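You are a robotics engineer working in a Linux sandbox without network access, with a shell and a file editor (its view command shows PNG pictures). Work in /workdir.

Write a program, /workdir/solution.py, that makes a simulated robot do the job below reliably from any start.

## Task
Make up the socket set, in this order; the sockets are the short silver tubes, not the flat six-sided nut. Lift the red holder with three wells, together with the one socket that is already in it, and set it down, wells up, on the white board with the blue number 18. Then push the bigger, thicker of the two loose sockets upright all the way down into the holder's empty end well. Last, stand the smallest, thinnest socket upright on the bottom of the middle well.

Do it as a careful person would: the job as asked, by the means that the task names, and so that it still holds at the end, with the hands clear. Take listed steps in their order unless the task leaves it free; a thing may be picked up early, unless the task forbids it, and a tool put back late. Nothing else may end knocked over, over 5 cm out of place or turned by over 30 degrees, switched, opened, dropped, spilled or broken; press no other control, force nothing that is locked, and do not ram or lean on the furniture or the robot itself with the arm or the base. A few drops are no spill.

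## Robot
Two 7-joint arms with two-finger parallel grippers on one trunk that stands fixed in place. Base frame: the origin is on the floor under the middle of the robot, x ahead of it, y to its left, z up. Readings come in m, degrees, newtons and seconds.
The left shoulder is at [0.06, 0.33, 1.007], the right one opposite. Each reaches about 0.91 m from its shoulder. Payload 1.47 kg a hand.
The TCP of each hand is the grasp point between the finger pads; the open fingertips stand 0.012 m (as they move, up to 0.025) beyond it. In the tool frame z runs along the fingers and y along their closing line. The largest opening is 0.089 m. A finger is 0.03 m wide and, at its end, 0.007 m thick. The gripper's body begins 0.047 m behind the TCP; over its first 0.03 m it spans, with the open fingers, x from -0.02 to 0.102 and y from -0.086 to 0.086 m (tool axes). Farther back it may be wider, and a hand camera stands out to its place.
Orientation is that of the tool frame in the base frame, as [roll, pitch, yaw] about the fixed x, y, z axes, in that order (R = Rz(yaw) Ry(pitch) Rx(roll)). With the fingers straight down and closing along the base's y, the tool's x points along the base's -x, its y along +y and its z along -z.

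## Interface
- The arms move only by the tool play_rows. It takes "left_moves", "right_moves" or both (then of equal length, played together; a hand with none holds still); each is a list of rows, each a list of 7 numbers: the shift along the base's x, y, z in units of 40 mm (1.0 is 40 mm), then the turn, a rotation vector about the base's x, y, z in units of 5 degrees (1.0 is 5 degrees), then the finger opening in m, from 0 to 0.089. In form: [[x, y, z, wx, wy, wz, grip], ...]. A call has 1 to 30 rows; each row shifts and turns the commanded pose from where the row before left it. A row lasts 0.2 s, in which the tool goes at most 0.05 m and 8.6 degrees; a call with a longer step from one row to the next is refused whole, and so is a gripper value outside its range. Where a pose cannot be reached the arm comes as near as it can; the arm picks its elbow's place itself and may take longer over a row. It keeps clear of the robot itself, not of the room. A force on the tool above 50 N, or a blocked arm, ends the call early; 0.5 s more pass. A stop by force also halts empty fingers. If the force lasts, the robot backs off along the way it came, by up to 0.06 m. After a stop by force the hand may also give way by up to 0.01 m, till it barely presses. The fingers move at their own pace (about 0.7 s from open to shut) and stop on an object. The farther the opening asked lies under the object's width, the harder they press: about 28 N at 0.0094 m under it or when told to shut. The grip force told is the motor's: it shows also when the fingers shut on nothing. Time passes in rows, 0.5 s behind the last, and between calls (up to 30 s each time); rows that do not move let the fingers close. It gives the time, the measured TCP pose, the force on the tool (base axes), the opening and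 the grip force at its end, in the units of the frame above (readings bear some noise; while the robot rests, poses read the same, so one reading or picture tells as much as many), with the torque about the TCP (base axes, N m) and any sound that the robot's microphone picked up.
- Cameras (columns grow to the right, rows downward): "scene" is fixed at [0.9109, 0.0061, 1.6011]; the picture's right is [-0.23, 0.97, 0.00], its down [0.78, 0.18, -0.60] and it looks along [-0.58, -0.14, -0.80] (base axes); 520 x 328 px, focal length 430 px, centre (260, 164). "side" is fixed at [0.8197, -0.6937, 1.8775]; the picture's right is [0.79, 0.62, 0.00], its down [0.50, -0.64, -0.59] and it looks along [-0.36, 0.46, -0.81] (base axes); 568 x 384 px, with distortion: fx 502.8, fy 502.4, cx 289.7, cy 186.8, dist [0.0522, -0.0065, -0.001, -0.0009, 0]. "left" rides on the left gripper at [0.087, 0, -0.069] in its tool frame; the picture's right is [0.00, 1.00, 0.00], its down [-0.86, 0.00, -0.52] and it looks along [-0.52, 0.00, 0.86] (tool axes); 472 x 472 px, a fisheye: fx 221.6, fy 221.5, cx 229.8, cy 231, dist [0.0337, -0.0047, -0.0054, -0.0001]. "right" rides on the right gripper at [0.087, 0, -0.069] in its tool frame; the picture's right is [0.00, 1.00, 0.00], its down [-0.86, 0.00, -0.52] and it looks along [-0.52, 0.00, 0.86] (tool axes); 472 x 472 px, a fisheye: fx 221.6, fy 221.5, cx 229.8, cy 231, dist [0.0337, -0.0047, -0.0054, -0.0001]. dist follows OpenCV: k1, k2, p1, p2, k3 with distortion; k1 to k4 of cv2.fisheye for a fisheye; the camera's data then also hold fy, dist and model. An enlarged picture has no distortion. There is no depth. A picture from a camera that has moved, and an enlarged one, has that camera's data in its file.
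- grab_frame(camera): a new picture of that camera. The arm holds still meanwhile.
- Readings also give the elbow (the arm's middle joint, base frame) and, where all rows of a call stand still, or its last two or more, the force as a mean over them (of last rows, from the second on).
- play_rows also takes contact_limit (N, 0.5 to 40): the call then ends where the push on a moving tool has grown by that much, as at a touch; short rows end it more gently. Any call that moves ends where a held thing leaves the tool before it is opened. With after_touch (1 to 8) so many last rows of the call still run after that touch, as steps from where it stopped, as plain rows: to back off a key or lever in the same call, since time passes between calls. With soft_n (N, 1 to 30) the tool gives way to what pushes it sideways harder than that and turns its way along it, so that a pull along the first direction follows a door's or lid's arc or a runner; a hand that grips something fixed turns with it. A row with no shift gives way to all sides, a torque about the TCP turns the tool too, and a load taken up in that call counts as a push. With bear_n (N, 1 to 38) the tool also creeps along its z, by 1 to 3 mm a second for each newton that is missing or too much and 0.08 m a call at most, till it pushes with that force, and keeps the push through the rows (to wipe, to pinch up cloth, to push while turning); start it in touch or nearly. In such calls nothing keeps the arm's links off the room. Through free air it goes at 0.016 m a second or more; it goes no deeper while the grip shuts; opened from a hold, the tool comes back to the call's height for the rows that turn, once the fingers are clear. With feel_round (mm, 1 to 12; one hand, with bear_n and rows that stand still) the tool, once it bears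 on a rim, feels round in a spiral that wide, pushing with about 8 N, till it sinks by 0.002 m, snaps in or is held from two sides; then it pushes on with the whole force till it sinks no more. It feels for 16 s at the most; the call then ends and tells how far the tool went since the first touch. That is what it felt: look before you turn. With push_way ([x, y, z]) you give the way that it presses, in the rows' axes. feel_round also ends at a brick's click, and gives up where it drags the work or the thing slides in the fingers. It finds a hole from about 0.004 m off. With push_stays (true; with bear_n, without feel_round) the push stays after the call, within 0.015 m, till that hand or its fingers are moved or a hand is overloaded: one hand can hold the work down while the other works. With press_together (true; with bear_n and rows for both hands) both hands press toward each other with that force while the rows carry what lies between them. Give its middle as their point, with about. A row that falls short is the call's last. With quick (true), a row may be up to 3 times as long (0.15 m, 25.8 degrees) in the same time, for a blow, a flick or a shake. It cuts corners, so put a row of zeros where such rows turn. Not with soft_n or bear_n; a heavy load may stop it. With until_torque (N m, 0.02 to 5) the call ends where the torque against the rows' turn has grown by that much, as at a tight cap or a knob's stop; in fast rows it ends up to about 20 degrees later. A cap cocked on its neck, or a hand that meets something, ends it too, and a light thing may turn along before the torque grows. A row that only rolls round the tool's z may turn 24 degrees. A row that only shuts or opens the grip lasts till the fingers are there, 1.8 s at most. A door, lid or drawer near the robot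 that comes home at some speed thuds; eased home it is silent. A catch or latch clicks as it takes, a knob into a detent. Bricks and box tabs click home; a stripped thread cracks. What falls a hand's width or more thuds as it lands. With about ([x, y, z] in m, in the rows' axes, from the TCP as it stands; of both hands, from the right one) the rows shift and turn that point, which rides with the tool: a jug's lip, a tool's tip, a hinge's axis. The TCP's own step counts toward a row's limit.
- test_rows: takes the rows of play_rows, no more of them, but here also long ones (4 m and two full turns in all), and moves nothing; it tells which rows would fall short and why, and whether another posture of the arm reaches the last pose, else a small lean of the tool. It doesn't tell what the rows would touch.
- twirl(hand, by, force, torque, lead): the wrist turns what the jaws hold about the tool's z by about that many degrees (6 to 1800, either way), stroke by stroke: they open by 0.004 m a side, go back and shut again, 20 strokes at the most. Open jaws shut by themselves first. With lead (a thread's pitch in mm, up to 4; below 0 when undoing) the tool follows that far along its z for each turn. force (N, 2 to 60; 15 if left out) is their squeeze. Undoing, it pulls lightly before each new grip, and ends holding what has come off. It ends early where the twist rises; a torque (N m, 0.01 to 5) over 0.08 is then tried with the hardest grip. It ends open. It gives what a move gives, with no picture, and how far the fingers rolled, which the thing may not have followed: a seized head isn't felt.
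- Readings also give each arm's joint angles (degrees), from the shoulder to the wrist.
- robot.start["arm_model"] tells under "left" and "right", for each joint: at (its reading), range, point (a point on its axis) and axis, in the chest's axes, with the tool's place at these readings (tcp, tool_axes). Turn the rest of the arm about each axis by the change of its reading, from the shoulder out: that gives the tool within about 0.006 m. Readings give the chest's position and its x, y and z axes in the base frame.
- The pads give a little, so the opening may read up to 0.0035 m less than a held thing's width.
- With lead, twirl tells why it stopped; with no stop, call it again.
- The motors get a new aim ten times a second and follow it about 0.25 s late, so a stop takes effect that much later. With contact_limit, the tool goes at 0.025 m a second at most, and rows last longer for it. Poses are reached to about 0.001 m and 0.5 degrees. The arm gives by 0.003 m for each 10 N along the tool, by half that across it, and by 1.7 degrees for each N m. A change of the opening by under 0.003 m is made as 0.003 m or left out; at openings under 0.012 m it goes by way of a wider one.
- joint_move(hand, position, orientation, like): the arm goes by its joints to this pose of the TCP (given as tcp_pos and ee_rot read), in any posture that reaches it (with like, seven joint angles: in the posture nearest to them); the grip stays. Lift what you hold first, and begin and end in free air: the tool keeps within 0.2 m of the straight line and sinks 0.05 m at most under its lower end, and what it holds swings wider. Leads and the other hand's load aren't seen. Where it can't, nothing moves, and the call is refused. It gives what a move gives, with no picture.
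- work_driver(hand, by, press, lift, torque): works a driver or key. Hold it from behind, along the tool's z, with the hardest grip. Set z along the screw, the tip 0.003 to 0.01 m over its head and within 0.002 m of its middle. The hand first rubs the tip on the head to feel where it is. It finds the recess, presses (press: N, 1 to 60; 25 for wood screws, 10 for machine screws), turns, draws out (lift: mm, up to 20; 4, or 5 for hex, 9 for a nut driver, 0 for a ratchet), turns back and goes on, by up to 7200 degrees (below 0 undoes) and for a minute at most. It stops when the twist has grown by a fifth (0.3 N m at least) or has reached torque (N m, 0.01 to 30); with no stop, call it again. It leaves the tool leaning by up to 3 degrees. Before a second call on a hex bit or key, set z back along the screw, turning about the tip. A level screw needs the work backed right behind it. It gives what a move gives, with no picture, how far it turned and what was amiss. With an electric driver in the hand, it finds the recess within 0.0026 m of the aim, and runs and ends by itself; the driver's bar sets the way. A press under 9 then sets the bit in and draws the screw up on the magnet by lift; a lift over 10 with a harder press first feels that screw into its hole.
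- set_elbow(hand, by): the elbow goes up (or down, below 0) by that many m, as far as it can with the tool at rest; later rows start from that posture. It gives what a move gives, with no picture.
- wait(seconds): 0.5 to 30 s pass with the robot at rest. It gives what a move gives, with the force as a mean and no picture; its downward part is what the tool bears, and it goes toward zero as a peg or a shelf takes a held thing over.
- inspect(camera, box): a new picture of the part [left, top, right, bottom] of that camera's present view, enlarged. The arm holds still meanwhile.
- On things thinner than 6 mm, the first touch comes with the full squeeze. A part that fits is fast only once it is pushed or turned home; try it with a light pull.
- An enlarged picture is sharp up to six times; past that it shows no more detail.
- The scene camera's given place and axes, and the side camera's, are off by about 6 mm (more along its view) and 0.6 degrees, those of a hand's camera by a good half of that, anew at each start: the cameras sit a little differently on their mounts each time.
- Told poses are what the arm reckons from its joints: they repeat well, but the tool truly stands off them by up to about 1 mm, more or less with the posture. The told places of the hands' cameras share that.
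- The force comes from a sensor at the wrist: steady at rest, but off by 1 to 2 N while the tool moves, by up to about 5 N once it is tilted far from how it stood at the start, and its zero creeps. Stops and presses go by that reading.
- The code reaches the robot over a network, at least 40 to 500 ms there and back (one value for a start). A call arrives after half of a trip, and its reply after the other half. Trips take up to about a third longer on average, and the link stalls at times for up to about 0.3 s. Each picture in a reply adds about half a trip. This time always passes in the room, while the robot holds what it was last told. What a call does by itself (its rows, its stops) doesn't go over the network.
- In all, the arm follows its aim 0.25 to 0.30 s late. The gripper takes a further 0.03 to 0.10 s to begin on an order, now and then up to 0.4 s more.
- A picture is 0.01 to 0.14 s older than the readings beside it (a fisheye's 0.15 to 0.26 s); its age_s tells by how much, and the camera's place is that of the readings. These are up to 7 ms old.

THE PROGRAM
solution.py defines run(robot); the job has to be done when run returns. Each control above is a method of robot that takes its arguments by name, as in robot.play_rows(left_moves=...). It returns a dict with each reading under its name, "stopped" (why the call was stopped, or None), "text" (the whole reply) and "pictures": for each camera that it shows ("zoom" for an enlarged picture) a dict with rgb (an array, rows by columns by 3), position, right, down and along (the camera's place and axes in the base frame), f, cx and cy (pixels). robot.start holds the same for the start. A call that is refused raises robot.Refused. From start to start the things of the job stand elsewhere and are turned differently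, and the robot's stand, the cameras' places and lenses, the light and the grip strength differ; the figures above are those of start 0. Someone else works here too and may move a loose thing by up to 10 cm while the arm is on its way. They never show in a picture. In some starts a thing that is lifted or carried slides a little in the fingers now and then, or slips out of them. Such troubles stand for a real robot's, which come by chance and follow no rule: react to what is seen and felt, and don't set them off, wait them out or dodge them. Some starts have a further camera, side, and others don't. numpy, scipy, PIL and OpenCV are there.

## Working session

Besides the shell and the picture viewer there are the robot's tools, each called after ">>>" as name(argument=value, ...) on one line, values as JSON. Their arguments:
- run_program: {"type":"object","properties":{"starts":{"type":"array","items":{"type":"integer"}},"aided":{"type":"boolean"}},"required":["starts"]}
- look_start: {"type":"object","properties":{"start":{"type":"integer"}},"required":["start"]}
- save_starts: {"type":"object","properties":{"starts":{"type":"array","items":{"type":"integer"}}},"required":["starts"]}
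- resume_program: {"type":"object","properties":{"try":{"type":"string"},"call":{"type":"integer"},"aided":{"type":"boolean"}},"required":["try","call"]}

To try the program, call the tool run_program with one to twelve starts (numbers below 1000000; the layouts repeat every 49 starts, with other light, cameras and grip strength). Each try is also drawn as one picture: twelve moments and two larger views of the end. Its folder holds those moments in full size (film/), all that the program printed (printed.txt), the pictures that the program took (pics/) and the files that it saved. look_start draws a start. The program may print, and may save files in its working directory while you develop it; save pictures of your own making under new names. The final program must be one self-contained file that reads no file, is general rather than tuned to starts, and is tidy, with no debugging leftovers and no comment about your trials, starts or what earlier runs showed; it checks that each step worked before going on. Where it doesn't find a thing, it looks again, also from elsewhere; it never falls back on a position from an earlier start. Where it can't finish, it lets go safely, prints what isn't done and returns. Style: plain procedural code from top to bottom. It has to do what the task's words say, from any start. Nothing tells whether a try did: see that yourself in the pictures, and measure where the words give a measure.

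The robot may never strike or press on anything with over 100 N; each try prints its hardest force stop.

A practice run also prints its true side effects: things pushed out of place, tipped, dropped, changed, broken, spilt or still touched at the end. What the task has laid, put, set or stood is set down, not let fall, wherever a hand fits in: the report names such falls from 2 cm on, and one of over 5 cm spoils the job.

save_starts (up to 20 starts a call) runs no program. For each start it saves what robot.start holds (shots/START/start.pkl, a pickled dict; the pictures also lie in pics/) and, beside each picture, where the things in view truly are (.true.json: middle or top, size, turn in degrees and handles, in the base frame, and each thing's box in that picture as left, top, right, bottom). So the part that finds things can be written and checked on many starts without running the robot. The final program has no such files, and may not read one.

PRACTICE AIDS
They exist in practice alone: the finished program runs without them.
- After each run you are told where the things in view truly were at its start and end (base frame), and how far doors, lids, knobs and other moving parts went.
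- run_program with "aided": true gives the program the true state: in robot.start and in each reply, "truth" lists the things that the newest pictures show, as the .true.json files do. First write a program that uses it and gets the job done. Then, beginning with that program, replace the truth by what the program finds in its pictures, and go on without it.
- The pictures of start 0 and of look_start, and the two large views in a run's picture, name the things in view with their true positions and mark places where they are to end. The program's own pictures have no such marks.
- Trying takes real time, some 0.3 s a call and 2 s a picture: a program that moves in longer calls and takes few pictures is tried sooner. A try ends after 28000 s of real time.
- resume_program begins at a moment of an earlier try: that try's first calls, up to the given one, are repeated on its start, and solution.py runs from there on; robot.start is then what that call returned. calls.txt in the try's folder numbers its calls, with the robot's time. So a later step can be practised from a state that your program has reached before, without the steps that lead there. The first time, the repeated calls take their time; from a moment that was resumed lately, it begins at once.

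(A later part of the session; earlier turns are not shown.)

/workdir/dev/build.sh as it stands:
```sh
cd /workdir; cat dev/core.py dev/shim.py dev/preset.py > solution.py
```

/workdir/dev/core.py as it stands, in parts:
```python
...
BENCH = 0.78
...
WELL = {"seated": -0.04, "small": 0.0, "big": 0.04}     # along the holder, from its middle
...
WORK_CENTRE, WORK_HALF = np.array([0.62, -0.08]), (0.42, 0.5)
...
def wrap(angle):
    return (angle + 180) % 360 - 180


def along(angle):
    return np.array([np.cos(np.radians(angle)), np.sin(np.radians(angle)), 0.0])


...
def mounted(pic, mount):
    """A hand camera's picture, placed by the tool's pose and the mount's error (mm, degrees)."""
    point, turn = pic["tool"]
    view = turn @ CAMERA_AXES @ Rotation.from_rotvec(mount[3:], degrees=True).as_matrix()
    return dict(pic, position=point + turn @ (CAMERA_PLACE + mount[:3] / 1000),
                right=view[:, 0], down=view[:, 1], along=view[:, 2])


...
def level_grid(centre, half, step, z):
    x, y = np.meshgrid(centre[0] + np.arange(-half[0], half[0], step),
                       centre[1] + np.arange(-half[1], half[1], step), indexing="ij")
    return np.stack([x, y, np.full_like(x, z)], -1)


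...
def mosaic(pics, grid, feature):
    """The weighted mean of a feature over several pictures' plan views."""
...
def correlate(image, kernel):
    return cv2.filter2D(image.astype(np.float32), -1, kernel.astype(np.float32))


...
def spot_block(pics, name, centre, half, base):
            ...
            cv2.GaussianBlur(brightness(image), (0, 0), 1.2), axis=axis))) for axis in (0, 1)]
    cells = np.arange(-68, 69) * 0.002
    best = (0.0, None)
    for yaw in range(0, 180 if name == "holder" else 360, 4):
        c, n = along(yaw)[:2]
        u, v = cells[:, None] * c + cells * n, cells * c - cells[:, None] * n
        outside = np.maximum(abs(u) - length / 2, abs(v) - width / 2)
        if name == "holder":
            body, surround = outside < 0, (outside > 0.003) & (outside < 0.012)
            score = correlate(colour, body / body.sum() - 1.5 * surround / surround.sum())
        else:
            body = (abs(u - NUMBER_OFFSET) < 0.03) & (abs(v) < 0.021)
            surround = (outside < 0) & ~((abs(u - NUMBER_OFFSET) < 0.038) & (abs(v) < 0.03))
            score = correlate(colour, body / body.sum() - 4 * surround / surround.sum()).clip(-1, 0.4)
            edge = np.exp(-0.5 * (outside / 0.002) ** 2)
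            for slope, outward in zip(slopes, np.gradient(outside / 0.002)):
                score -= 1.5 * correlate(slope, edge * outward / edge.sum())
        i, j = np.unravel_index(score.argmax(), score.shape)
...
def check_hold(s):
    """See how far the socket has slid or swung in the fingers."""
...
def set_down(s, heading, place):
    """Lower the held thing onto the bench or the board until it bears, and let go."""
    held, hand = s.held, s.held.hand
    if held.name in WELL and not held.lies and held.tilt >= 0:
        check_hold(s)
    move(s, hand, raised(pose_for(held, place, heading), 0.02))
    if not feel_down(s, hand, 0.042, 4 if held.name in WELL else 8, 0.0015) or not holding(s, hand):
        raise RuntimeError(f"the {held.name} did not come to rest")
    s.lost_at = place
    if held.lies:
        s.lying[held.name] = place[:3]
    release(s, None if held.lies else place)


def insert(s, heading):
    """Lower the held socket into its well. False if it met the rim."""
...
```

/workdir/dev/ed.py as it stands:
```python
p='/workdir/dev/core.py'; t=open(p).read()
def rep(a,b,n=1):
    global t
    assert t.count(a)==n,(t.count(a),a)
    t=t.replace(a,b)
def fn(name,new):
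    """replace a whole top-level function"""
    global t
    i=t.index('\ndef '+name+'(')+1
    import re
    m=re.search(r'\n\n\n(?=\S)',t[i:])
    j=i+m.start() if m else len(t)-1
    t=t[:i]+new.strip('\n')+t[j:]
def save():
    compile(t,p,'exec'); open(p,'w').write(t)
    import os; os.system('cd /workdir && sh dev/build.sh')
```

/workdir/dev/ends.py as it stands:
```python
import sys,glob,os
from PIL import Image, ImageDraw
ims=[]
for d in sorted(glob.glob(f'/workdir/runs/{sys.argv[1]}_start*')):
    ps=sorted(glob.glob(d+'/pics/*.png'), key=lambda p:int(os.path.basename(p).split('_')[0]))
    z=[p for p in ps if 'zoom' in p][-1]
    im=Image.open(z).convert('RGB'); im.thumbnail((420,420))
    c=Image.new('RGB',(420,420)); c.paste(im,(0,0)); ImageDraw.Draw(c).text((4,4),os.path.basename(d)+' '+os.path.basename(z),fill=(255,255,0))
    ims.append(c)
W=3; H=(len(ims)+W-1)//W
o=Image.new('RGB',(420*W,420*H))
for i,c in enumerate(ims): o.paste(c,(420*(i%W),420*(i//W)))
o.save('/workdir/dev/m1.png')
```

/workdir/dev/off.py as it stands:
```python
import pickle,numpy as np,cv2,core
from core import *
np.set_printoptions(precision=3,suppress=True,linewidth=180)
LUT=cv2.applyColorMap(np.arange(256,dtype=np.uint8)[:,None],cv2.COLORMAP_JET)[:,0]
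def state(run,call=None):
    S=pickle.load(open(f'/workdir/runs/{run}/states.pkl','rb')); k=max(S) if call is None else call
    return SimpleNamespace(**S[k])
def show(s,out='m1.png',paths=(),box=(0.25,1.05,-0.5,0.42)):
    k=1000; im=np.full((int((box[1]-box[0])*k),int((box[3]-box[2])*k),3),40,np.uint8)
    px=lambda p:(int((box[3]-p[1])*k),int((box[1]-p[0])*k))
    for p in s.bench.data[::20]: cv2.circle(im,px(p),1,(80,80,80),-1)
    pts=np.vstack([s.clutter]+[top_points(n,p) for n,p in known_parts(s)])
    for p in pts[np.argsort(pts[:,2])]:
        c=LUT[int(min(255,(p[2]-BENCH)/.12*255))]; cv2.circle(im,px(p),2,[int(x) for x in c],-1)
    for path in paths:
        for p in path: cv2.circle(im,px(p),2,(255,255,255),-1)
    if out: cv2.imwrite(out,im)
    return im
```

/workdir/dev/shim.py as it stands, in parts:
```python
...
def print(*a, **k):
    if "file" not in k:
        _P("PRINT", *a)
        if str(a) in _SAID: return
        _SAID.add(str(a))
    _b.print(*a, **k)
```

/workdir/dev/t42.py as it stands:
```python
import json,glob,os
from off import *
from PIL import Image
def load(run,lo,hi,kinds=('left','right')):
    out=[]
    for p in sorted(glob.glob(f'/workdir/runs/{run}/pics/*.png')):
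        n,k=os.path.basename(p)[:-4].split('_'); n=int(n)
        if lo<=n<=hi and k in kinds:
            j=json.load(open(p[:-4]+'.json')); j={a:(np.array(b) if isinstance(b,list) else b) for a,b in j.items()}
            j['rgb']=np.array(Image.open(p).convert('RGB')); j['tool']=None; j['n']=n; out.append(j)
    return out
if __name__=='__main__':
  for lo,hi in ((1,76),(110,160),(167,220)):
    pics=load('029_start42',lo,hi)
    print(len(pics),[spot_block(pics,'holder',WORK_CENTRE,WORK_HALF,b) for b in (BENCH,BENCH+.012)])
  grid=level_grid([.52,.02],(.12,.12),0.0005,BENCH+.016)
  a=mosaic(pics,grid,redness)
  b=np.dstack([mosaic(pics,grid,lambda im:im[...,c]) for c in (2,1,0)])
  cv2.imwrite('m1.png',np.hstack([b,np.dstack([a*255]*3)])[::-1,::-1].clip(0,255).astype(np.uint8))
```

View /workdir/dev/m2.png

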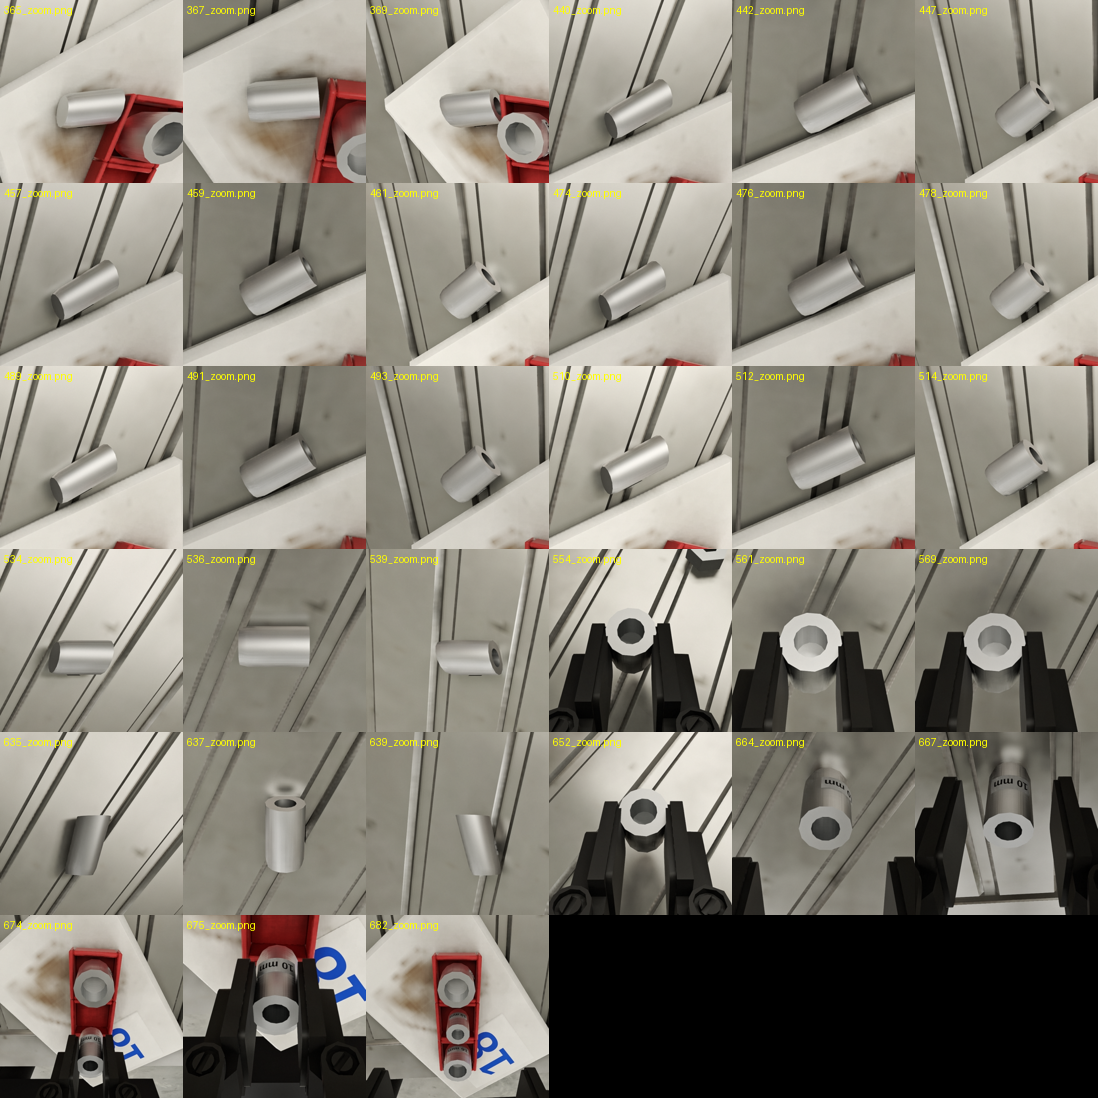

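View /workdir/dev/m1.png

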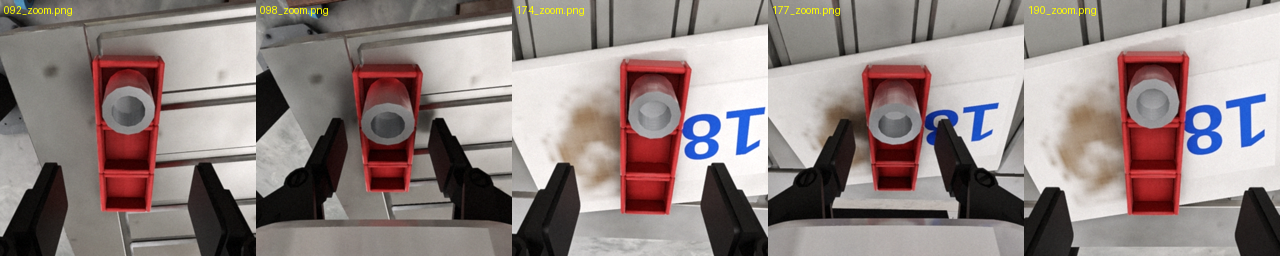

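```bash
cd /workdir/dev; cat rl.py | head -30; cat > mk.py <<'EOF'
import glob,pickle,re,os
from off import *
from t42 import load
from multiprocessing import Pool
def job(d):
    out=[]
    try: L=pickle.load(open(d+'/log.pkl','rb'))
    except Exception: return out
    pics=[]
    for l in L:
        if l[0]=='pic' and l[2].get('model')=='fisheye': pics.append(l[2])
        if l[0]=='survey':
            use=pics[-22:]; pics=[]
            if l[2]['holder'] is None or len(use)<22: continue
            ps=[mounted(dict(p,rgb=cv2.imdecode(p['png'],1)),l[3][p['camera']]) for p in use]
            h=l[2]['holder']
            grid=level_grid(WORK_CENTRE,WORK_HALF,0.002,h[2]+.016)
            out.append((os.path.basename(d),h,mosaic(ps,grid,redness)))
            if len(out)>=2: break
    return out
if __name__=='__main__':
    ds=[d for r in ('020','021','022','023','025','026','027') for d in glob.glob(f'/workdir/runs/{r}_start*')]
    S=sum(Pool(4).map(job,ds),[])
    grid=level_grid(WORK_CENTRE,WORK_HALF,0.002,BENCH+.016)
    S.append(('42a',np.array([.479,.107,.78,71]),mosaic(load('029_start42',1,76),grid,redness)))
    S.append(('42b',np.array([.542,.005,.78,56]),mosaic(load('029_start42',110,160),grid,redness)))
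    S.append(('42c',np.array([.542,.005,.78,56]),mosaic(load('029_start42',167,220),grid,redness)))
    pickle.dump(S,open('red.pkl','wb')); print(len(S))
EOF
nproc; time python mk.py
cat > ev.py <<'EOF'
from off import *
from multiprocessing import Pool
S=pickle.load(open('red.pkl','rb')); grid=level_grid(WORK_CENTRE,WORK_HALF,0.002,0)
cells=np.arange(-48,49)*.002
def score(colour,par):
    lo,hi,k,rim=par; best=np.full(colour.shape,-9.); by=np.zeros(colour.shape)
    for yaw in range(0,180,4):
        c,n=along(yaw)[:2]; u,v=cells[:,None]*c+cells*n,cells*c-cells[:,None]*n
        o=np.maximum(abs(u)-.06,abs(v)-.02); body=(o<0)*(1+rim*(abs(u)>.048)); sur=(o>lo)&(o<hi)
        sc=correlate(colour,body/body.sum()-k*sur/sur.sum()); by[sc>best]=yaw; best=np.maximum(best,sc)
    return best,by
def job(par):
    r=[]
    for name,h,col in S:
        b,y=score(col,par); d=np.hypot(*(grid[...,:2]-h[:2]).transpose(2,0,1))
        i=np.unravel_index(np.where(d<.06,b,-9).argmax(),b.shape)
        r.append((b[i],d[i]*1000,abs(wrap(2*(y[i]-h[3])))/2,b[d>.09].max()))
    r=np.array(r); a=r[:-3]
    return f'{par} true min {a[:,0].min():.2f} med {np.median(a[:,0]):.2f} err max {a[:,1].max():.0f} yaw {a[:,2].max():.0f} false max {r[:,3].max():.2f} med {np.median(r[:,3]):.2f} | 42: '+str(r[-3:,:3].round(2).tolist())
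if __name__=='__main__':
    for l in Pool(4).map(job,[(.003,.012,1.5,0),(.003,.012,1.0,0),(.008,.018,1.5,0),(.008,.018,1.0,0),(.008,.018,1.5,2),(.008,.018,1.5,4),(.012,.022,1.5,2),(.006,.016,1.5,3)]): print(l)
EOF
time python ev.py
```

```text
import pickle,cv2,numpy as np,glob,sys
sys.path.insert(0,'/workdir/dev')
def load(run):
    if isinstance(run,int) or run.isdigit(): run=sorted(glob.glob(f'/workdir/runs/*_start{run}'))[-1]
    elif not run.startswith('/'): run='/workdir/runs/'+run
    L=pickle.load(open(run+'/log.pkl','rb'))
    pics={}
    for l in L:
        if l[0]=='pic':
            p=dict(l[2]); p['rgb']=cv2.imdecode(p.pop('png'),1); pics[l[1]]=p
    return L,pics
def sheet(ims,cols,out,size=400):
    T=[]
    for im in ims:
        k=size/max(im.shape[:2]); im=cv2.resize(im,None,fx=k,fy=k,interpolation=cv2.INTER_AREA)
        t=np.zeros((size,size,3),np.uint8); t[:im.shape[0],:im.shape[1]]=im[:size,:size]; T.append(t)
    while len(T)%cols: T.append(T[0]*0)
    cv2.imwrite(out,np.vstack([np.hstack(T[i:i+cols]) for i in range(0,len(T),cols)])[:,:,::-1])
if __name__=='__main__':
    L,pics=load(sys.argv[1]); ims=[]
    for n in sys.argv[3:]:
        im=pics[int(n)]['rgb'].copy(); cv2.putText(im,n,(5,25),0,.8,(255,255,0),2); ims.append(im)
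    sheet(ims,min(4,len(ims)),'/workdir/dev/m1.png',int(sys.argv[2]))
2
50
(0.003, 0.012, 1.5, 0) true min 0.38 med 0.56 err max 8 yaw 4 false max 0.35 med 0.26 | 42: [[0.41, 1.41, 1.0], [0.36, 28.02, 0.0], [0.37, 26.4, 0.0]]
(0.003, 0.012, 1.0, 0) true min 0.48 med 0.64 err max 8 yaw 4 false max 0.36 med 0.29 | 42: [[0.54, 1.41, 1.0], [0.47, 26.4, 0.0], [0.48, 26.4, 0.0]]
(0.008, 0.018, 1.5, 0) true min 0.46 med 0.67 err max 8 yaw 4 false max 0.38 med 0.28 | 42: [[0.55, 3.16, 1.0], [0.48, 3.0, 0.0], [0.49, 3.0, 0.0]]
(0.008, 0.018, 1.0, 0) true min 0.53 med 0.71 err max 8 yaw 4 false max 0.38 med 0.30 | 42: [[0.63, 3.16, 1.0], [0.56, 3.0, 0.0], [0.57, 3.0, 0.0]]
(0.008, 0.018, 1.5, 2) true min 0.43 med 0.65 err max 7 yaw 4 false max 0.33 med 0.27 | 42: [[0.53, 5.1, 1.0], [0.49, 5.39, 0.0], [0.5, 5.39, 0.0]]
(0.008, 0.018, 1.5, 4) true min 0.42 med 0.65 err max 8 yaw 4 false max 0.33 med 0.28 | 42: [[0.52, 5.1, 1.0], [0.49, 5.39, 0.0], [0.5, 5.39, 0.0]]
(0.012, 0.022, 1.5, 2) true min 0.46 med 0.68 err max 8 yaw 4 false max 0.34 med 0.28 | 42: [[0.57, 7.07, 1.0], [0.57, 5.39, 0.0], [0.57, 5.39, 0.0]]
(0.006, 0.016, 1.5, 3) true min 0.41 med 0.62 err max 7 yaw 4 false max 0.33 med 0.27 | 42: [[0.48, 5.1, 1.0], [0.43, 5.39, 0.0], [0.44, 5.39, 0.0]]
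real	0m24.486s
user	0m40.204s
sys	0m4.749s

real	1m46.986s
user	3m18.714s
sys	0m10.826s
```

```bash
cd /workdir/dev; sed -i 's/for l in Pool(4).map(job,\[.*\]): print(l)/for l in Pool(2).map(job,[(.012,.022,1.0,2),(.012,.022,1.0,1),(.01,.02,1.0,2),(.012,.022,0.7,2)]): print(l)/; s/| 42: /{[S[i][0] for i in np.argsort(r[:,0])[:3]]} | 42: /' ev.py; time python ev.py
```

```text
(0.012, 0.022, 1.0, 2) true min 0.52 med 0.72 err max 7 yaw 4 false max 0.35 med 0.29 ['021_start20', '020_start13', '026_start19'] | 42: [[0.64, 5.1, 1.0], [0.63, 5.39, 0.0], [0.63, 5.39, 0.0]]
(0.012, 0.022, 1.0, 1) true min 0.53 med 0.72 err max 7 yaw 4 false max 0.35 med 0.29 ['021_start20', '020_start13', '026_start19'] | 42: [[0.64, 3.16, 1.0], [0.62, 5.39, 0.0], [0.62, 5.39, 0.0]]
(0.01, 0.02, 1.0, 2) true min 0.51 med 0.71 err max 7 yaw 4 false max 0.35 med 0.29 ['021_start20', '020_start13', '026_start19'] | 42: [[0.62, 3.16, 1.0], [0.6, 5.39, 0.0], [0.61, 5.39, 0.0]]
(0.012, 0.022, 0.7, 2) true min 0.55 med 0.74 err max 7 yaw 4 false max 0.36 med 0.31 ['020_start13', '021_start20', '026_start19'] | 42: [[0.68, 3.16, 1.0], [0.66, 5.39, 0.0], [0.66, 5.39, 0.0]]
real	0m50.574s
user	1m32.924s
sys	0m3.595s
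```

```bash
cd /workdir/dev; cat > /tmp/e.py <<'EOF'
import sys; sys.path.insert(0,'/workdir/dev')
from ed import *
rep('''            body, surround = outside < 0, (outside > 0.003) & (outside < 0.012)
            score = correlate(colour, body / body.sum() - 1.5 * surround / surround.sum())''',
'''            body = (outside < 0) * (1 + (abs(u) > 0.048))               # the ends fix it lengthwise
            surround = (outside > 0.012) & (outside < 0.022)            # beyond its walls, seen aslant
            score = correlate(colour, body / body.sum() - surround / surround.sum())''')
rep('''    if held.name in WELL and not held.lies and held.tilt >= 0:
        check_hold(s)''','''    if held.name in WELL and not held.lies and 0 <= held.tilt <= 22:    # else its top is seen edge on or head on
        check_hold(s)''')
save()
EOF
python /tmp/e.py; cd ..; awk '$1>=68 && $1<=100' runs/029_start42/calls.txt | tr '\n' ';'; cat dev/preset.py; cat dev/lo.sh
```

```text
68 133.5 s inspect;69 139.4 s play_rows;70 139.6 s inspect;71 169.9 s test_rows;72 170.2 s test_rows;73 174.8 s play_rows;74 176.5 s play_rows;75 176.7 s inspect;76 178.5 s play_rows;77 182.5 s play_rows;78 182.6 s inspect;79 184.3 s play_rows;80 186.1 s play_rows;81 186.4 s test_rows;82 189.7 s play_rows;83 191.2 s play_rows;84 193.0 s play_rows;85 196.2 s play_rows;86 199.7 s play_rows;87 203.3 s play_rows;88 204.7 s play_rows;89 207.6 s play_rows;90 207.8 s grab_frame;91 209.7 s play_rows;92 209.9 s grab_frame;93 211.7 s play_rows;94 211.9 s grab_frame;95 213.8 s play_rows;96 214.0 s grab_frame;97 216.0 s play_rows;98 216.2 s grab_frame;99 218.1 s play_rows;100 218.3 s grab_frame;#!/bin/sh
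# lo.sh [run] [from-regex] [n]: filtered log
r=${1:-$(ls -d /workdir/runs/0* | tail -1)}; case $r in /*) ;; *_*) r=/workdir/runs/$r;; *) r=$(ls -d /workdir/runs/*_start$r | tail -1);; esac
grep -v "fit_ring\|fit_block\|hollowness\|= locate\|> review\|< review\|> carry\|> take\|> deliver" $r/out.txt | sed -n "/${2:-.}/,\$p" | sed 's/stopped in row \([0-9]*\) ([a-z]* hand): the force on the tool changed.*/touch/; s/(pic[0-9, pic]*)/pics/; s/  */ /g' | cut -c1-200 | head -${3:-70}
```

>>> resume_program(try="029_start42", call=84, aided=true)

```text
start 42: the program ran to its end; ended at 838 s after 328 calls; force stops 0; side effects: none; picture: runs/030_start42/film.png
truly, at the start (base frame, m): socket holder middle [0.479, 0.107, 0.788], turned 161.0 degrees; number board middle [0.517, -0.256, 0.786], turned 121.0 degrees; socket middle [0.499, 0.015, 0.797], turned 7.0 degrees; near socket well top [0.492, 0.145, 0.783], turned 161.0 degrees; socket middle [0.621, -0.085, 0.797], turned 41.0 degrees; middle socket well top [0.479, 0.107, 0.783], turned 161.0 degrees; socket middle [0.466, 0.069, 0.8], turned 161.0 degrees; nut middle [0.66, -0.13, 0.786], turned -90.0 degrees; bolt middle [0.687, -0.308, 0.787], turned 160.0 degrees; torch battery middle [0.74, -0.21, 0.81], turned -90.0 degrees; bolt middle [0.687, -0.353, 0.787], turned 160.0 degrees; torch battery middle [0.74, -0.27, 0.81], turned -90.0 degrees; new spark plug middle [0.76, -0.075, 0.829], turned -90.0 degrees
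truly, at the end (base frame, m): socket holder middle [0.515, -0.254, 0.8], turned 105.0 degrees; number board middle [0.517, -0.256, 0.786], turned 121.0 degrees; socket middle [0.553, -0.244, 0.812], turned 2.0 degrees; near socket well top [0.553, -0.244, 0.795], turned 105.0 degrees; socket middle [0.515, -0.254, 0.813], turned 104.0 degrees; middle socket well top [0.515, -0.254, 0.795], turned 105.0 degrees; crane boom middle [0.745, 0.763, 1.135], slid to -0.0 (shut 0.0, open 0.09)
truly, parts that move: crane pump lever turns from 0 (shut) to 40 (open) degrees: -0 at the start, -0 to -0 on the way, -0 at the end; battery tester test button slides from 0 (shut) to 5 (open) mm: -0 at the start, -0 to -0 on the way, -0 at the end; crane boom slides from 0 (shut) to 90 (open) mm: -0 at the start, -0 to -0 on the way, -0 at the end; battery tester contact arm turns from 0 (shut) to 100 (open) degrees: 100 at the start, 100 to 100 on the way, 100 at the end
Trouble: stopped in row 6 (right hand): the held thing left the tool
The socket set is made up.
```

```bash
cd /workdir; cp dev/core.py dev/core_v8.py; sh dev/lo.sh 030_start42 . 110; python dev/ends.py 030
```

```text
 0.0 STEP after call 0 ['seated']
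 0.0 > survey()
 206.7 truth ('socket holder', 0.04) ([0.542, 0.005, 0.788], 146.0, 0)
 206.7 truth ('number board', 0.2) ([0.517, -0.256, 0.786], 121.0, 0)
 206.7 truth ('socket', 0.026) ([0.499, 0.015, 0.797], 7.0, 0)
 206.7 truth ('socket', 0.018) ([0.621, -0.085, 0.797], 41.0, 0)
 206.7 truth ('socket', 0.025) ([0.525, -0.027, 0.803], 108.0, 57)
 227.4 > calibrate(left, pics)
 256.1 mount [-0.6409 -1.7 -0.9863 -0.0327 -0.0702 0.0055]
 292.4 > calibrate(right, pics)
 320.6 mount [3.5 -1.8 -5.9 -0.0247 0.0820 -0.2514]
 320.6 = find_bumps(<(135529, 3)>) -> ((45.5, [0.7405 -0.2715 0.8395]), (45, [0.6594 -0.1331 0.7940]), (44.5, [0.7420 -0.2125 0.8395]), (34, [0.5451 -0.0205 0.8080]), (26, [0.6725 -0.3019 0.7940])) 
 320.6 places {'board': '[0.5180 -0.2540 0.7800 300.0]', 'holder': '[0.5420 0.0040 0.7800 56.0]', 'big': '[0.5000 0.0160 0.7800 0.0000]', 'small': '[0.6220 -0.0840 0.7800 0.0000]', 'seated': 'None'}
 320.6 STEP after call 68 ['seated']
 320.6 > fetch(holder)
 320.6 = choose -> <holder right 56 0>0 D> 
 358.6 = check_wells() -> False 
 358.6 STEP after call 73 []
 358.6 > retrieve(seated)
 358.6 > survey()
 432.8 = find_bumps(<(132689, 3)>) -> ((36, [0.5157 -0.0255 0.8080]), (14, [0.5351 0.0446 0.7975]), (12, [0.5837 0.3047 0.8325]), (10, [0.5828 0.0168 0.7940])) 
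 432.8 places {'board': '[0.5180 -0.2540 0.7800 300.0]', 'holder': '[0.5422 0.0045 0.7800 56.3]', 'big': '[0.5000 0.0160 0.7800 0.0000]', 'small': '[0.6220 -0.0840 0.7800 0.0000]', 'seated': 'None'}
 432.8 > examine(seated, [0.5157 -0.0255 0.8020])
 432.8 > look_around([0.5157 -0.0255 0.8020])
 472.1 < look_around -> pics 
 472.1 = fit_tube(pics, seated, [0.5157 -0.0255 0.8020]) -> (0.4231, [0.5250 -0.0266 0.8029], [0.8355 -0.0996 0.5403]) [1.8s]
 472.1 > stand_up(seated, [0.5250 -0.0266 0.8029], [0.8355 -0.0996 0.5403])
 484.1 = choose -> <seated left -7 0>57 R> 
 495.3 #143 left 4 [0.527, -0.027, 0.8236] F [0.7, 0.4, -0.3] w 0.0425 
 500.0 > rest()
 507.5 carry -> (-47.07, [0.4600 -0.1000 0.7800 -47.1])
 507.5 > set_down(-47.07, [0.4600 -0.1000 0.7800 -47.1])
 512.8 #151 left 4 [0.4486, -0.0885, 0.8121] F [0.2, 0.5, 1.1] w 0.0251 touch
 517.4 < examine -> True [2.5s]
 517.4 STEP after call 154 []
 517.4 > fetch(seated)
 527.6 unwound left [-11, 23, 56, 127, -159, 19, 142] [25, -13, 2, 109, 0, 84, 27]
 536.7 = choose -> <seated right 30 0>0 D> 
 541.6 truth ('socket', 0.025) ([0.462, -0.102, 0.797], 88.0, 0)
 549.0 #166 right 4 [0.4622, -0.1013, 0.821] F [-0.4, -0.3, 0.0] w 0.0437 
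 557.2 carry -> (71.26, [0.5200 -0.0288 0.7830 0.0000])
 557.2 truth ('socket', 0.025) ([0.52, -0.029, 0.829], 71.0, 0)
 557.2 > insert(71.1)
 557.2 held middle [0.5202 -0.0289 0.8282]
 564.8 #176 right 4 [0.5196, -0.0275, 0.8251] F [-0.2, -0.3, 0.0] w 0.0251 touch
 568.7 #177 right 22 [0.5198, -0.0277, 0.825] F [-0.7, -0.7, 1.1] w 0.0251 touch
 573.3 < insert -> True 
 573.3 STEP after call 180 ['seated']
 573.3 > fetch(holder)
 573.3 = choose -> <holder right 56 0>0 D> 
 580.5 truth ('socket', 0.025) ([0.52, -0.028, 0.801], 71.0, 0)
 580.5 = check_wells() -> True 
 586.4 #188 right 4 [0.559, 0.0289, 0.8062] F [-0.6, -0.4, -0.2] w 0.0639 
 598.2 carry -> (15, [0.5180 -0.2540 0.7920 15.0])
 598.2 truth ('socket holder', 0.04) ([0.519, -0.253, 0.823], 105.0, 11)
 598.2 truth ('socket', 0.025) ([0.479, -0.263, 0.828], 30.0, 11)
 598.2 > set_down(15, [0.5148 -0.2545 0.7920 15.0])
 604.4 #197 right 8 [0.5443, -0.2468, 0.8194] F [-0.8, -0.6, 0.8] w 0.04 touch
 609.0 truth ('socket holder', 0.04) ([0.515, -0.254, 0.8], 105.0, 0)
 609.0 truth ('socket', 0.025) ([0.477, -0.264, 0.813], 30.0, 0)
 609.0 = check_wells() -> True 
 609.0 STEP after call 202 ['seated']
 609.0 > fetch(big)
 609.0 = choose -> <big right 20 0>0 D> 
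 623.8 #210 right 4 [0.4993, 0.0149, 0.8208] F [-0.2, -0.5, -0.2] w 0.0453 
 634.6 carry -> (14.78, [0.5538 -0.2441 0.7950 0.0000])
 634.6 truth ('socket', 0.026) ([0.553, -0.244, 0.839], 1.0, 0)
 634.6 > insert(14.72)
 634.6 truth ('socket', 0.026) ([0.553, -0.244, 0.84], 1.0, 0)
 634.6 held middle [0.5530 -0.2443 0.8393]
 640.7 #220 right 4 [0.5545, -0.2441, 0.8437] F [-0.1, 0.1, 0.1] w 0.0279 touch
 646.0 #221 right 22 [0.5531, -0.2442, 0.8335] F [-0.6, -0.9, 0.7] w 0.0279 touch
 650.7 < insert -> True 
 650.7 STEP after call 224 ['big', 'seated']
 650.7 > press_home()
 652.2 truth ('socket holder', 0.04) ([0.514, -0.255, 0.8], 105.0, 0)
 652.2 truth ('socket', 0.026) ([0.553, -0.244, 0.813], 2.0, 1)
 652.2 truth ('socket', 0.025) ([0.476, -0.264, 0.813], 30.0, 0)
 652.2 = check_wells() -> True 
 660.2 #229 right 4 [0.5522, -0.2436, 0.8539] F [-0.4, -0.3, 0.2] w 0.0 touch
 664.5 #230 right 38 [0.5524, -0.2437, 0.8539] F [-0.7, -1.2, 1.1] w 0.0 touch
 667.6 STEP after call 232 ['big', 'seated']
 667.6 > fetch(small)
 667.6 = choose -> <small right -40 0>0 D> 
 676.8 truth ('socket holder', 0.04) ([0.515, -0.254, 0.8], 105.0, 0)
 676.8 truth ('socket', 0.026) ([0.553, -0.244, 0.812], 2.0, 0)
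 676.8 truth ('socket', 0.025) ([0.477, -0.264, 0.813], 30.0, 0)
 682.7 #240 right 4 [0.6208, -0.0854, 0.8218] F [-0.4, -0.2, -0.2] w 0.0369 
 688.4 #245 right None [0.5912, -0.0991, 0.8388] F [-0.8, -0.9, -0.1] w 0.0 stopped in row 6 (right hand): the held thing left the tool; the commanded pose is now the 
 688.4 PRINT Trouble: stopped in row 6 (right hand): the held thing left the tool
 688.4 > recover(1)
 689.9 > let_go()
 691.9 STEP after call 247 ['big', 'seated']
 691.9 > retrieve(small)
 691.9 > survey()
 706.6 truth ('socket', 0.018) ([0.614, -0.091, 0.797], 48.0, 0)
 763.7 = find_bumps(<(116332, 3)>) -> ((18, [0.8230 0.3402 0.8430]), (15, [0.5802 0.3179 0.8255]), (14, [0.5825 -0.2588 0.8010]), (9, [0.5022 -0.2877 0.8045]), (8.5, [0.5378 -0.3095 0.7975])) 
 763.7 places {'board': '[0.5159 -0.2550 0.7800 300.6]', 'holder': '[0.5139 -0.2544 0.7920 14.9]', 'big': 'None', 'small': '[0.6150 -0.0900 0.7800 0.0000]', 'seated': 'None'}
 763.7 STEP after call 299 ['big', 'seated']
 763.7 > fetch(small)
 763.7 = choose -> <small right -30 0>0 D> 
 805.5 #306 right 4 [0.6143, -0.0921, 0.821] F [-0.5, -0.7, -0.1] w 0.0369 
 815.9 carry -> (14.91, [0.5139 -0.2544 0.7950 0.0000])
 815.9 truth ('socket', 0.018) ([0.514, -0.255, 0.84], 104.0, 1)
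 815.9 > insert(14.83)
 815.9 held middle [0.5136 -0.2548 0.8395]
 823.5 #316 right 4 [0.5149, -0.2544, 0.8374] F [-0.5, -0.7, 0.2] w 0.0183 touch
 828.1 < insert -> True 
 828.1 STEP after call 319 ['big', 'seated', 'small']
 829.7 truth ('socket', 0.018) ([0.515, -0.254, 0.813], 104.0, 0)
```

View /workdir/dev/m1.png

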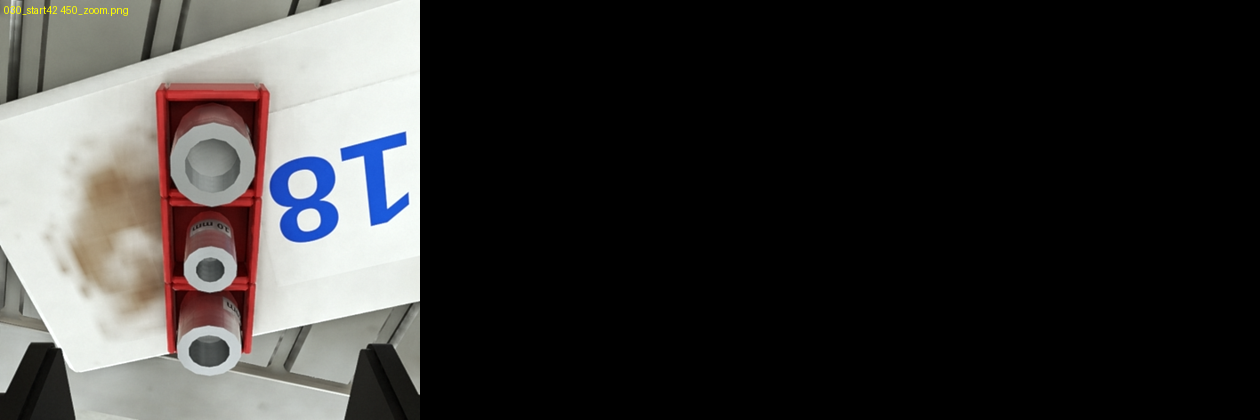

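>>> run_program(starts=[44], aided=true)

```text
start 44: the program ran to its end; ended at 355 s after 176 calls; force stops 0; side effects: none; picture: runs/031_start44/film.png
truly, at the start (base frame, m): socket holder middle [0.436, 0.177, 0.788], turned -155.0 degrees; number board middle [0.484, -0.394, 0.786], turned 74.0 degrees; socket middle [0.545, -0.012, 0.797], turned -46.0 degrees; near socket well top [0.419, 0.213, 0.783], turned -155.0 degrees; socket middle [0.831, 0.077, 0.797], turned 111.0 degrees; middle socket well top [0.436, 0.177, 0.783], turned -155.0 degrees; socket middle [0.453, 0.141, 0.8], turned -155.0 degrees; nut middle [0.66, -0.18, 0.786], turned -90.0 degrees
truly, at the end (base frame, m): socket holder middle [0.484, -0.397, 0.8], turned 75.0 degrees; number board middle [0.484, -0.394, 0.786], turned 74.0 degrees; socket middle [0.522, -0.408, 0.812], turned -92.0 degrees; near socket well top [0.522, -0.408, 0.795], turned 75.0 degrees; socket middle [0.484, -0.397, 0.813], turned 21.0 degrees; middle socket well top [0.484, -0.397, 0.795], turned 75.0 degrees; socket middle [0.445, -0.387, 0.812], turned 74.0 degrees; crane boom middle [0.745, 0.713, 1.135], slid to -0.0 (shut 0.0, open 0.09)
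truly, parts that move: crane pump lever turns from 0 (shut) to 40 (open) degrees: -0 at the start, -0 to -0 on the way, -0 at the end; battery tester contact arm turns from 0 (shut) to 100 (open) degrees: 100 at the start, 100 to 100 on the way, 100 at the end; crane boom slides from 0 (shut) to 90 (open) mm: -0 at the start, -0 to -0 on the way, -0 at the end; battery tester test button slides from 0 (shut) to 5 (open) mm: -0 at the start, -0 to -0 on the way, -0 at the end; bearing packer lid turns from 0 (shut) to 100 (open) degrees: -0 at the start, -0 to -0 on the way, -0 at the end
The socket set is made up.
```

```bash
cd /workdir; sh dev/lo.sh 44 "fetch(small" 70
```

```text
 253.4 > fetch(small)
 264.9 = choose -> <small left -20 25>25 R> 
 271.0 truth ('socket holder', 0.04) ([0.484, -0.397, 0.8], 75.0, 0)
 271.0 truth ('socket', 0.026) ([0.522, -0.408, 0.812], -92.0, 0)
 276.4 #134 left 4 [0.821, 0.0811, 0.8182] F [-0.1, 0.0, -0.2] w 0.0371 
 279.7 > rest()
 289.0 carry -> (-42.98, [0.5000 -0.0800 0.7800 -383.0])
 289.0 > set_down(-42.98, [0.5000 -0.0800 0.7800 -383.0])
 294.4 #143 left 4 [0.4927, -0.0743, 0.8171] F [0.1, 0.0, -0.3] w 0.0189 touch
 298.8 STEP after call 146 ['big', 'seated']
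 298.8 > fetch(small)
 312.5 = choose -> <small right 30 0>0 D> 
 317.1 truth ('socket', 0.018) ([0.5, -0.081, 0.797], 88.0, 0)
 323.2 #157 right 4 [0.5, -0.0815, 0.8219] F [-0.2, 0.2, 0.1] w 0.0371 
 334.1 carry -> (344.4, [0.4832 -0.3971 0.7950 0.0000])
 334.1 truth ('socket', 0.018) ([0.482, -0.397, 0.84], 20.0, 0)
 334.1 > insert(344.4)
 334.1 held middle [0.4828 -0.3970 0.8402]
 341.1 #167 right 4 [0.4845, -0.3968, 0.8377] F [-0.1, 0.0, 0.3] w 0.0192 touch
 345.4 < insert -> True 
 345.4 STEP after call 170 ['big', 'seated', 'small']
 346.9 truth ('socket', 0.018) ([0.484, -0.397, 0.813], 21.0, 0)
 346.9 = check_wells() -> True 
 346.9 > let_go()
 354.9 PRINT The socket set is made up.
```

```bash
cd /workdir; cp dev/core.py solution.py; awk 'length>120 {print FNR": "length}' solution.py; grep -n "open(\|pickle\|truth" solution.py
```

```text
(no output)
```

>>> run_program(starts=[45,46,47,48], aided=false)

```text
start 45: the program ran to its end; ended at 383 s after 179 calls; force stops 0; side effects: none; picture: runs/032_start45/film.png
truly, at the start (base frame, m): socket holder middle [0.655, 0.147, 0.788], turned 138.0 degrees; number board middle [0.535, -0.26, 0.786], turned 126.0 degrees; socket middle [0.433, -0.102, 0.797], turned 102.0 degrees; near socket well top [0.682, 0.177, 0.783], turned 138.0 degrees; socket middle [0.772, 0.097, 0.797], turned 177.0 degrees; middle socket well top [0.655, 0.147, 0.783], turned 138.0 degrees; socket middle [0.629, 0.117, 0.8], turned 138.0 degrees; nut middle [0.71, -0.18, 0.786], turned -90.0 degrees; bolt middle [0.737, -0.358, 0.787], turned 160.0 degrees; torch battery middle [0.79, -0.26, 0.81], turned -90.0 degrees; new spark plug middle [0.81, -0.125, 0.829], turned -90.0 degrees
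truly, at the end (base frame, m): socket holder middle [0.534, -0.257, 0.8], turned 105.0 degrees; number board middle [0.535, -0.26, 0.786], turned 126.0 degrees; socket middle [0.573, -0.247, 0.812], turned 88.0 degrees; near socket well top [0.572, -0.247, 0.795], turned 105.0 degrees; socket middle [0.534, -0.256, 0.813], turned 125.0 degrees; middle socket well top [0.534, -0.257, 0.795], turned 105.0 degrees
truly, parts that move: crane pump lever turns from 0 (shut) to 40 (open) degrees: -0 at the start, -0 to -0 on the way, -0 at the end; battery tester contact arm turns from 0 (shut) to 100 (open) degrees: 100 at the start, 100 to 100 on the way, 100 at the end; battery tester test button slides from 0 (shut) to 5 (open) mm: -0 at the start, -0 to -0 on the way, -0 at the end
The socket set is made up.

start 46: the program ran to its end; ended at 363 s after 157 calls; force stops 0; side effects: none; picture: runs/032_start46/film.png
truly, at the start (base frame, m): socket holder middle [0.693, 0.238, 0.788], turned -133.0 degrees; number board middle [0.463, -0.124, 0.786], turned 25.0 degrees; socket middle [0.412, 0.173, 0.797], turned 40.0 degrees; near socket well top [0.664, 0.265, 0.783], turned -133.0 degrees; socket middle [0.76, -0.116, 0.797], turned 22.0 degrees; middle socket well top [0.693, 0.238, 0.783], turned -133.0 degrees; nut middle [0.66, -0.08, 0.786], turned -90.0 degrees; new spark plug middle [0.76, -0.025, 0.829], turned -90.0 degrees; torch battery middle [0.74, -0.16, 0.81], turned -90.0 degrees; bolt middle [0.687, -0.258, 0.787], turned 160.0 degrees; old spark plug middle [0.76, 0.065, 0.829], turned -90.0 degrees; torch battery middle [0.74, -0.22, 0.81], turned -90.0 degrees; cylinder head middle [0.76, 0.02, 0.799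], turned -90.0 degrees; bolt middle [0.687, -0.303, 0.787], turned 160.0 degrees; socket middle [0.722, 0.211, 0.8], turned -133.0 degrees
truly, at the end (base frame, m): socket holder middle [0.461, -0.124, 0.8], turned -135.0 degrees; number board middle [0.463, -0.124, 0.786], turned 25.0 degrees; socket middle [0.433, -0.095, 0.812], turned -37.0 degrees; near socket well top [0.433, -0.095, 0.795], turned -135.0 degrees; socket middle [0.462, -0.124, 0.813], turned 89.0 degrees; middle socket well top [0.461, -0.124, 0.795], turned -135.0 degrees
truly, parts that move: crane pump lever turns from 0 (shut) to 40 (open) degrees: -0 at the start, -0 to -0 on the way, -0 at the end; battery tester contact arm turns from 0 (shut) to 100 (open) degrees: 100 at the start, 100 to 100 on the way, 100 at the end; battery tester test button slides from 0 (shut) to 5 (open) mm: -0 at the start, -0 to -0 on the way, -0 at the end
The socket set is made up.

start 47: the program ran to its end; ended at 372 s after 176 calls; force stops 0; side effects: none; picture: runs/032_start47/film.png
truly, at the start (base frame, m): socket holder middle [0.452, 0.131, 0.788], turned 156.0 degrees; number board middle [0.446, -0.109, 0.786], turned 2.0 degrees; socket middle [0.445, 0.026, 0.797], turned 149.0 degrees; near socket well top [0.468, 0.168, 0.783], turned 156.0 degrees; socket middle [0.861, 0.051, 0.797], turned -104.0 degrees; middle socket well top [0.452, 0.131, 0.783], turned 156.0 degrees; socket middle [0.436, 0.094, 0.8], turned 156.0 degrees; nut middle [0.66, -0.18, 0.786], turned -90.0 degrees; crane pump lever middle [0.64, 0.363, 0.635], turned to -0.0 degrees (shut 0.0, open 40.0)
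truly, at the end (base frame, m): socket holder middle [0.447, -0.109, 0.8], turned 120.0 degrees; number board middle [0.446, -0.109, 0.786], turned 2.0 degrees; socket middle [0.482, -0.09, 0.812], turned 9.0 degrees; near socket well top [0.482, -0.089, 0.795], turned 120.0 degrees; socket middle [0.448, -0.108, 0.813], turned -131.0 degrees; middle socket well top [0.447, -0.109, 0.795], turned 120.0 degrees; crane boom middle [0.745, 0.713, 1.135], slid to -0.0 (shut 0.0, open 0.09)
truly, parts that move: crane pump lever turns from 0 (shut) to 40 (open) degrees: -0 at the start, -0 to -0 on the way, -0 at the end; battery tester contact arm turns from 0 (shut) to 100 (open) degrees: 100 at the start, 100 to 100 on the way, 100 at the end; crane boom slides from 0 (shut) to 90 (open) mm: -0 at the start, -0 to -0 on the way, -0 at the end; battery tester test button slides from 0 (shut) to 5 (open) mm: -0 at the start, -0 to -0 on the way, -0 at the end
The socket set is made up.

start 48: the program ran to its end; ended at 535 s after 257 calls; force stops 0; side effects: none; picture: runs/032_start48/film.png
truly, at the start (base frame, m): socket holder middle [0.398, 0.176, 0.788], turned 178.0 degrees; number board middle [0.404, -0.185, 0.786], turned -119.0 degrees; socket middle [0.413, 0.056, 0.797], turned 21.0 degrees; near socket well top [0.399, 0.216, 0.783], turned 178.0 degrees; socket middle [0.73, -0.173, 0.797], turned 163.0 degrees; middle socket well top [0.398, 0.176, 0.783], turned 178.0 degrees; socket middle [0.397, 0.136, 0.8], turned 178.0 degrees; nut middle [0.61, -0.13, 0.786], turned -90.0 degrees; torch battery middle [0.69, -0.21, 0.81], turned -90.0 degrees; bolt middle [0.637, -0.308, 0.787], turned 160.0 degrees; new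 spark plug middle [0.71, -0.075, 0.829], turned -90.0 degrees; torch battery middle [0.69, -0.27, 0.81], turned -90.0 degrees
truly, at the end (base frame, m): socket holder middle [0.405, -0.183, 0.8], turned 120.0 degrees; number board middle [0.404, -0.185, 0.786], turned -119.0 degrees; socket middle [0.439, -0.163, 0.812], turned -90.0 degrees; near socket well top [0.439, -0.163, 0.795], turned 120.0 degrees; socket middle [0.405, -0.183, 0.813], turned 87.0 degrees; middle socket well top [0.405, -0.183, 0.795], turned 120.0 degrees; crane boom middle [0.695, 0.763, 1.135], slid to -0.0 (shut 0.0, open 0.09)
truly, parts that move: crane pump lever turns from 0 (shut) to 40 (open) degrees: -0 at the start, -0 to -0 on the way, -0 at the end; battery tester contact arm turns from 0 (shut) to 100 (open) degrees: 100 at the start, 100 to 100 on the way, 100 at the end; crane boom slides from 0 (shut) to 90 (open) mm: -0 at the start, -0 to -0 on the way, -0 at the end; battery tester test button slides from 0 (shut) to 5 (open) mm: -0 at the start, -0 to -0 on the way, -0 at the end
Trouble: stopped in row 8 (right hand): the held thing left the tool
The socket set is made up.
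```

```bash
cd /workdir; python dev/ends.py 032
```

```text
(no output)
```

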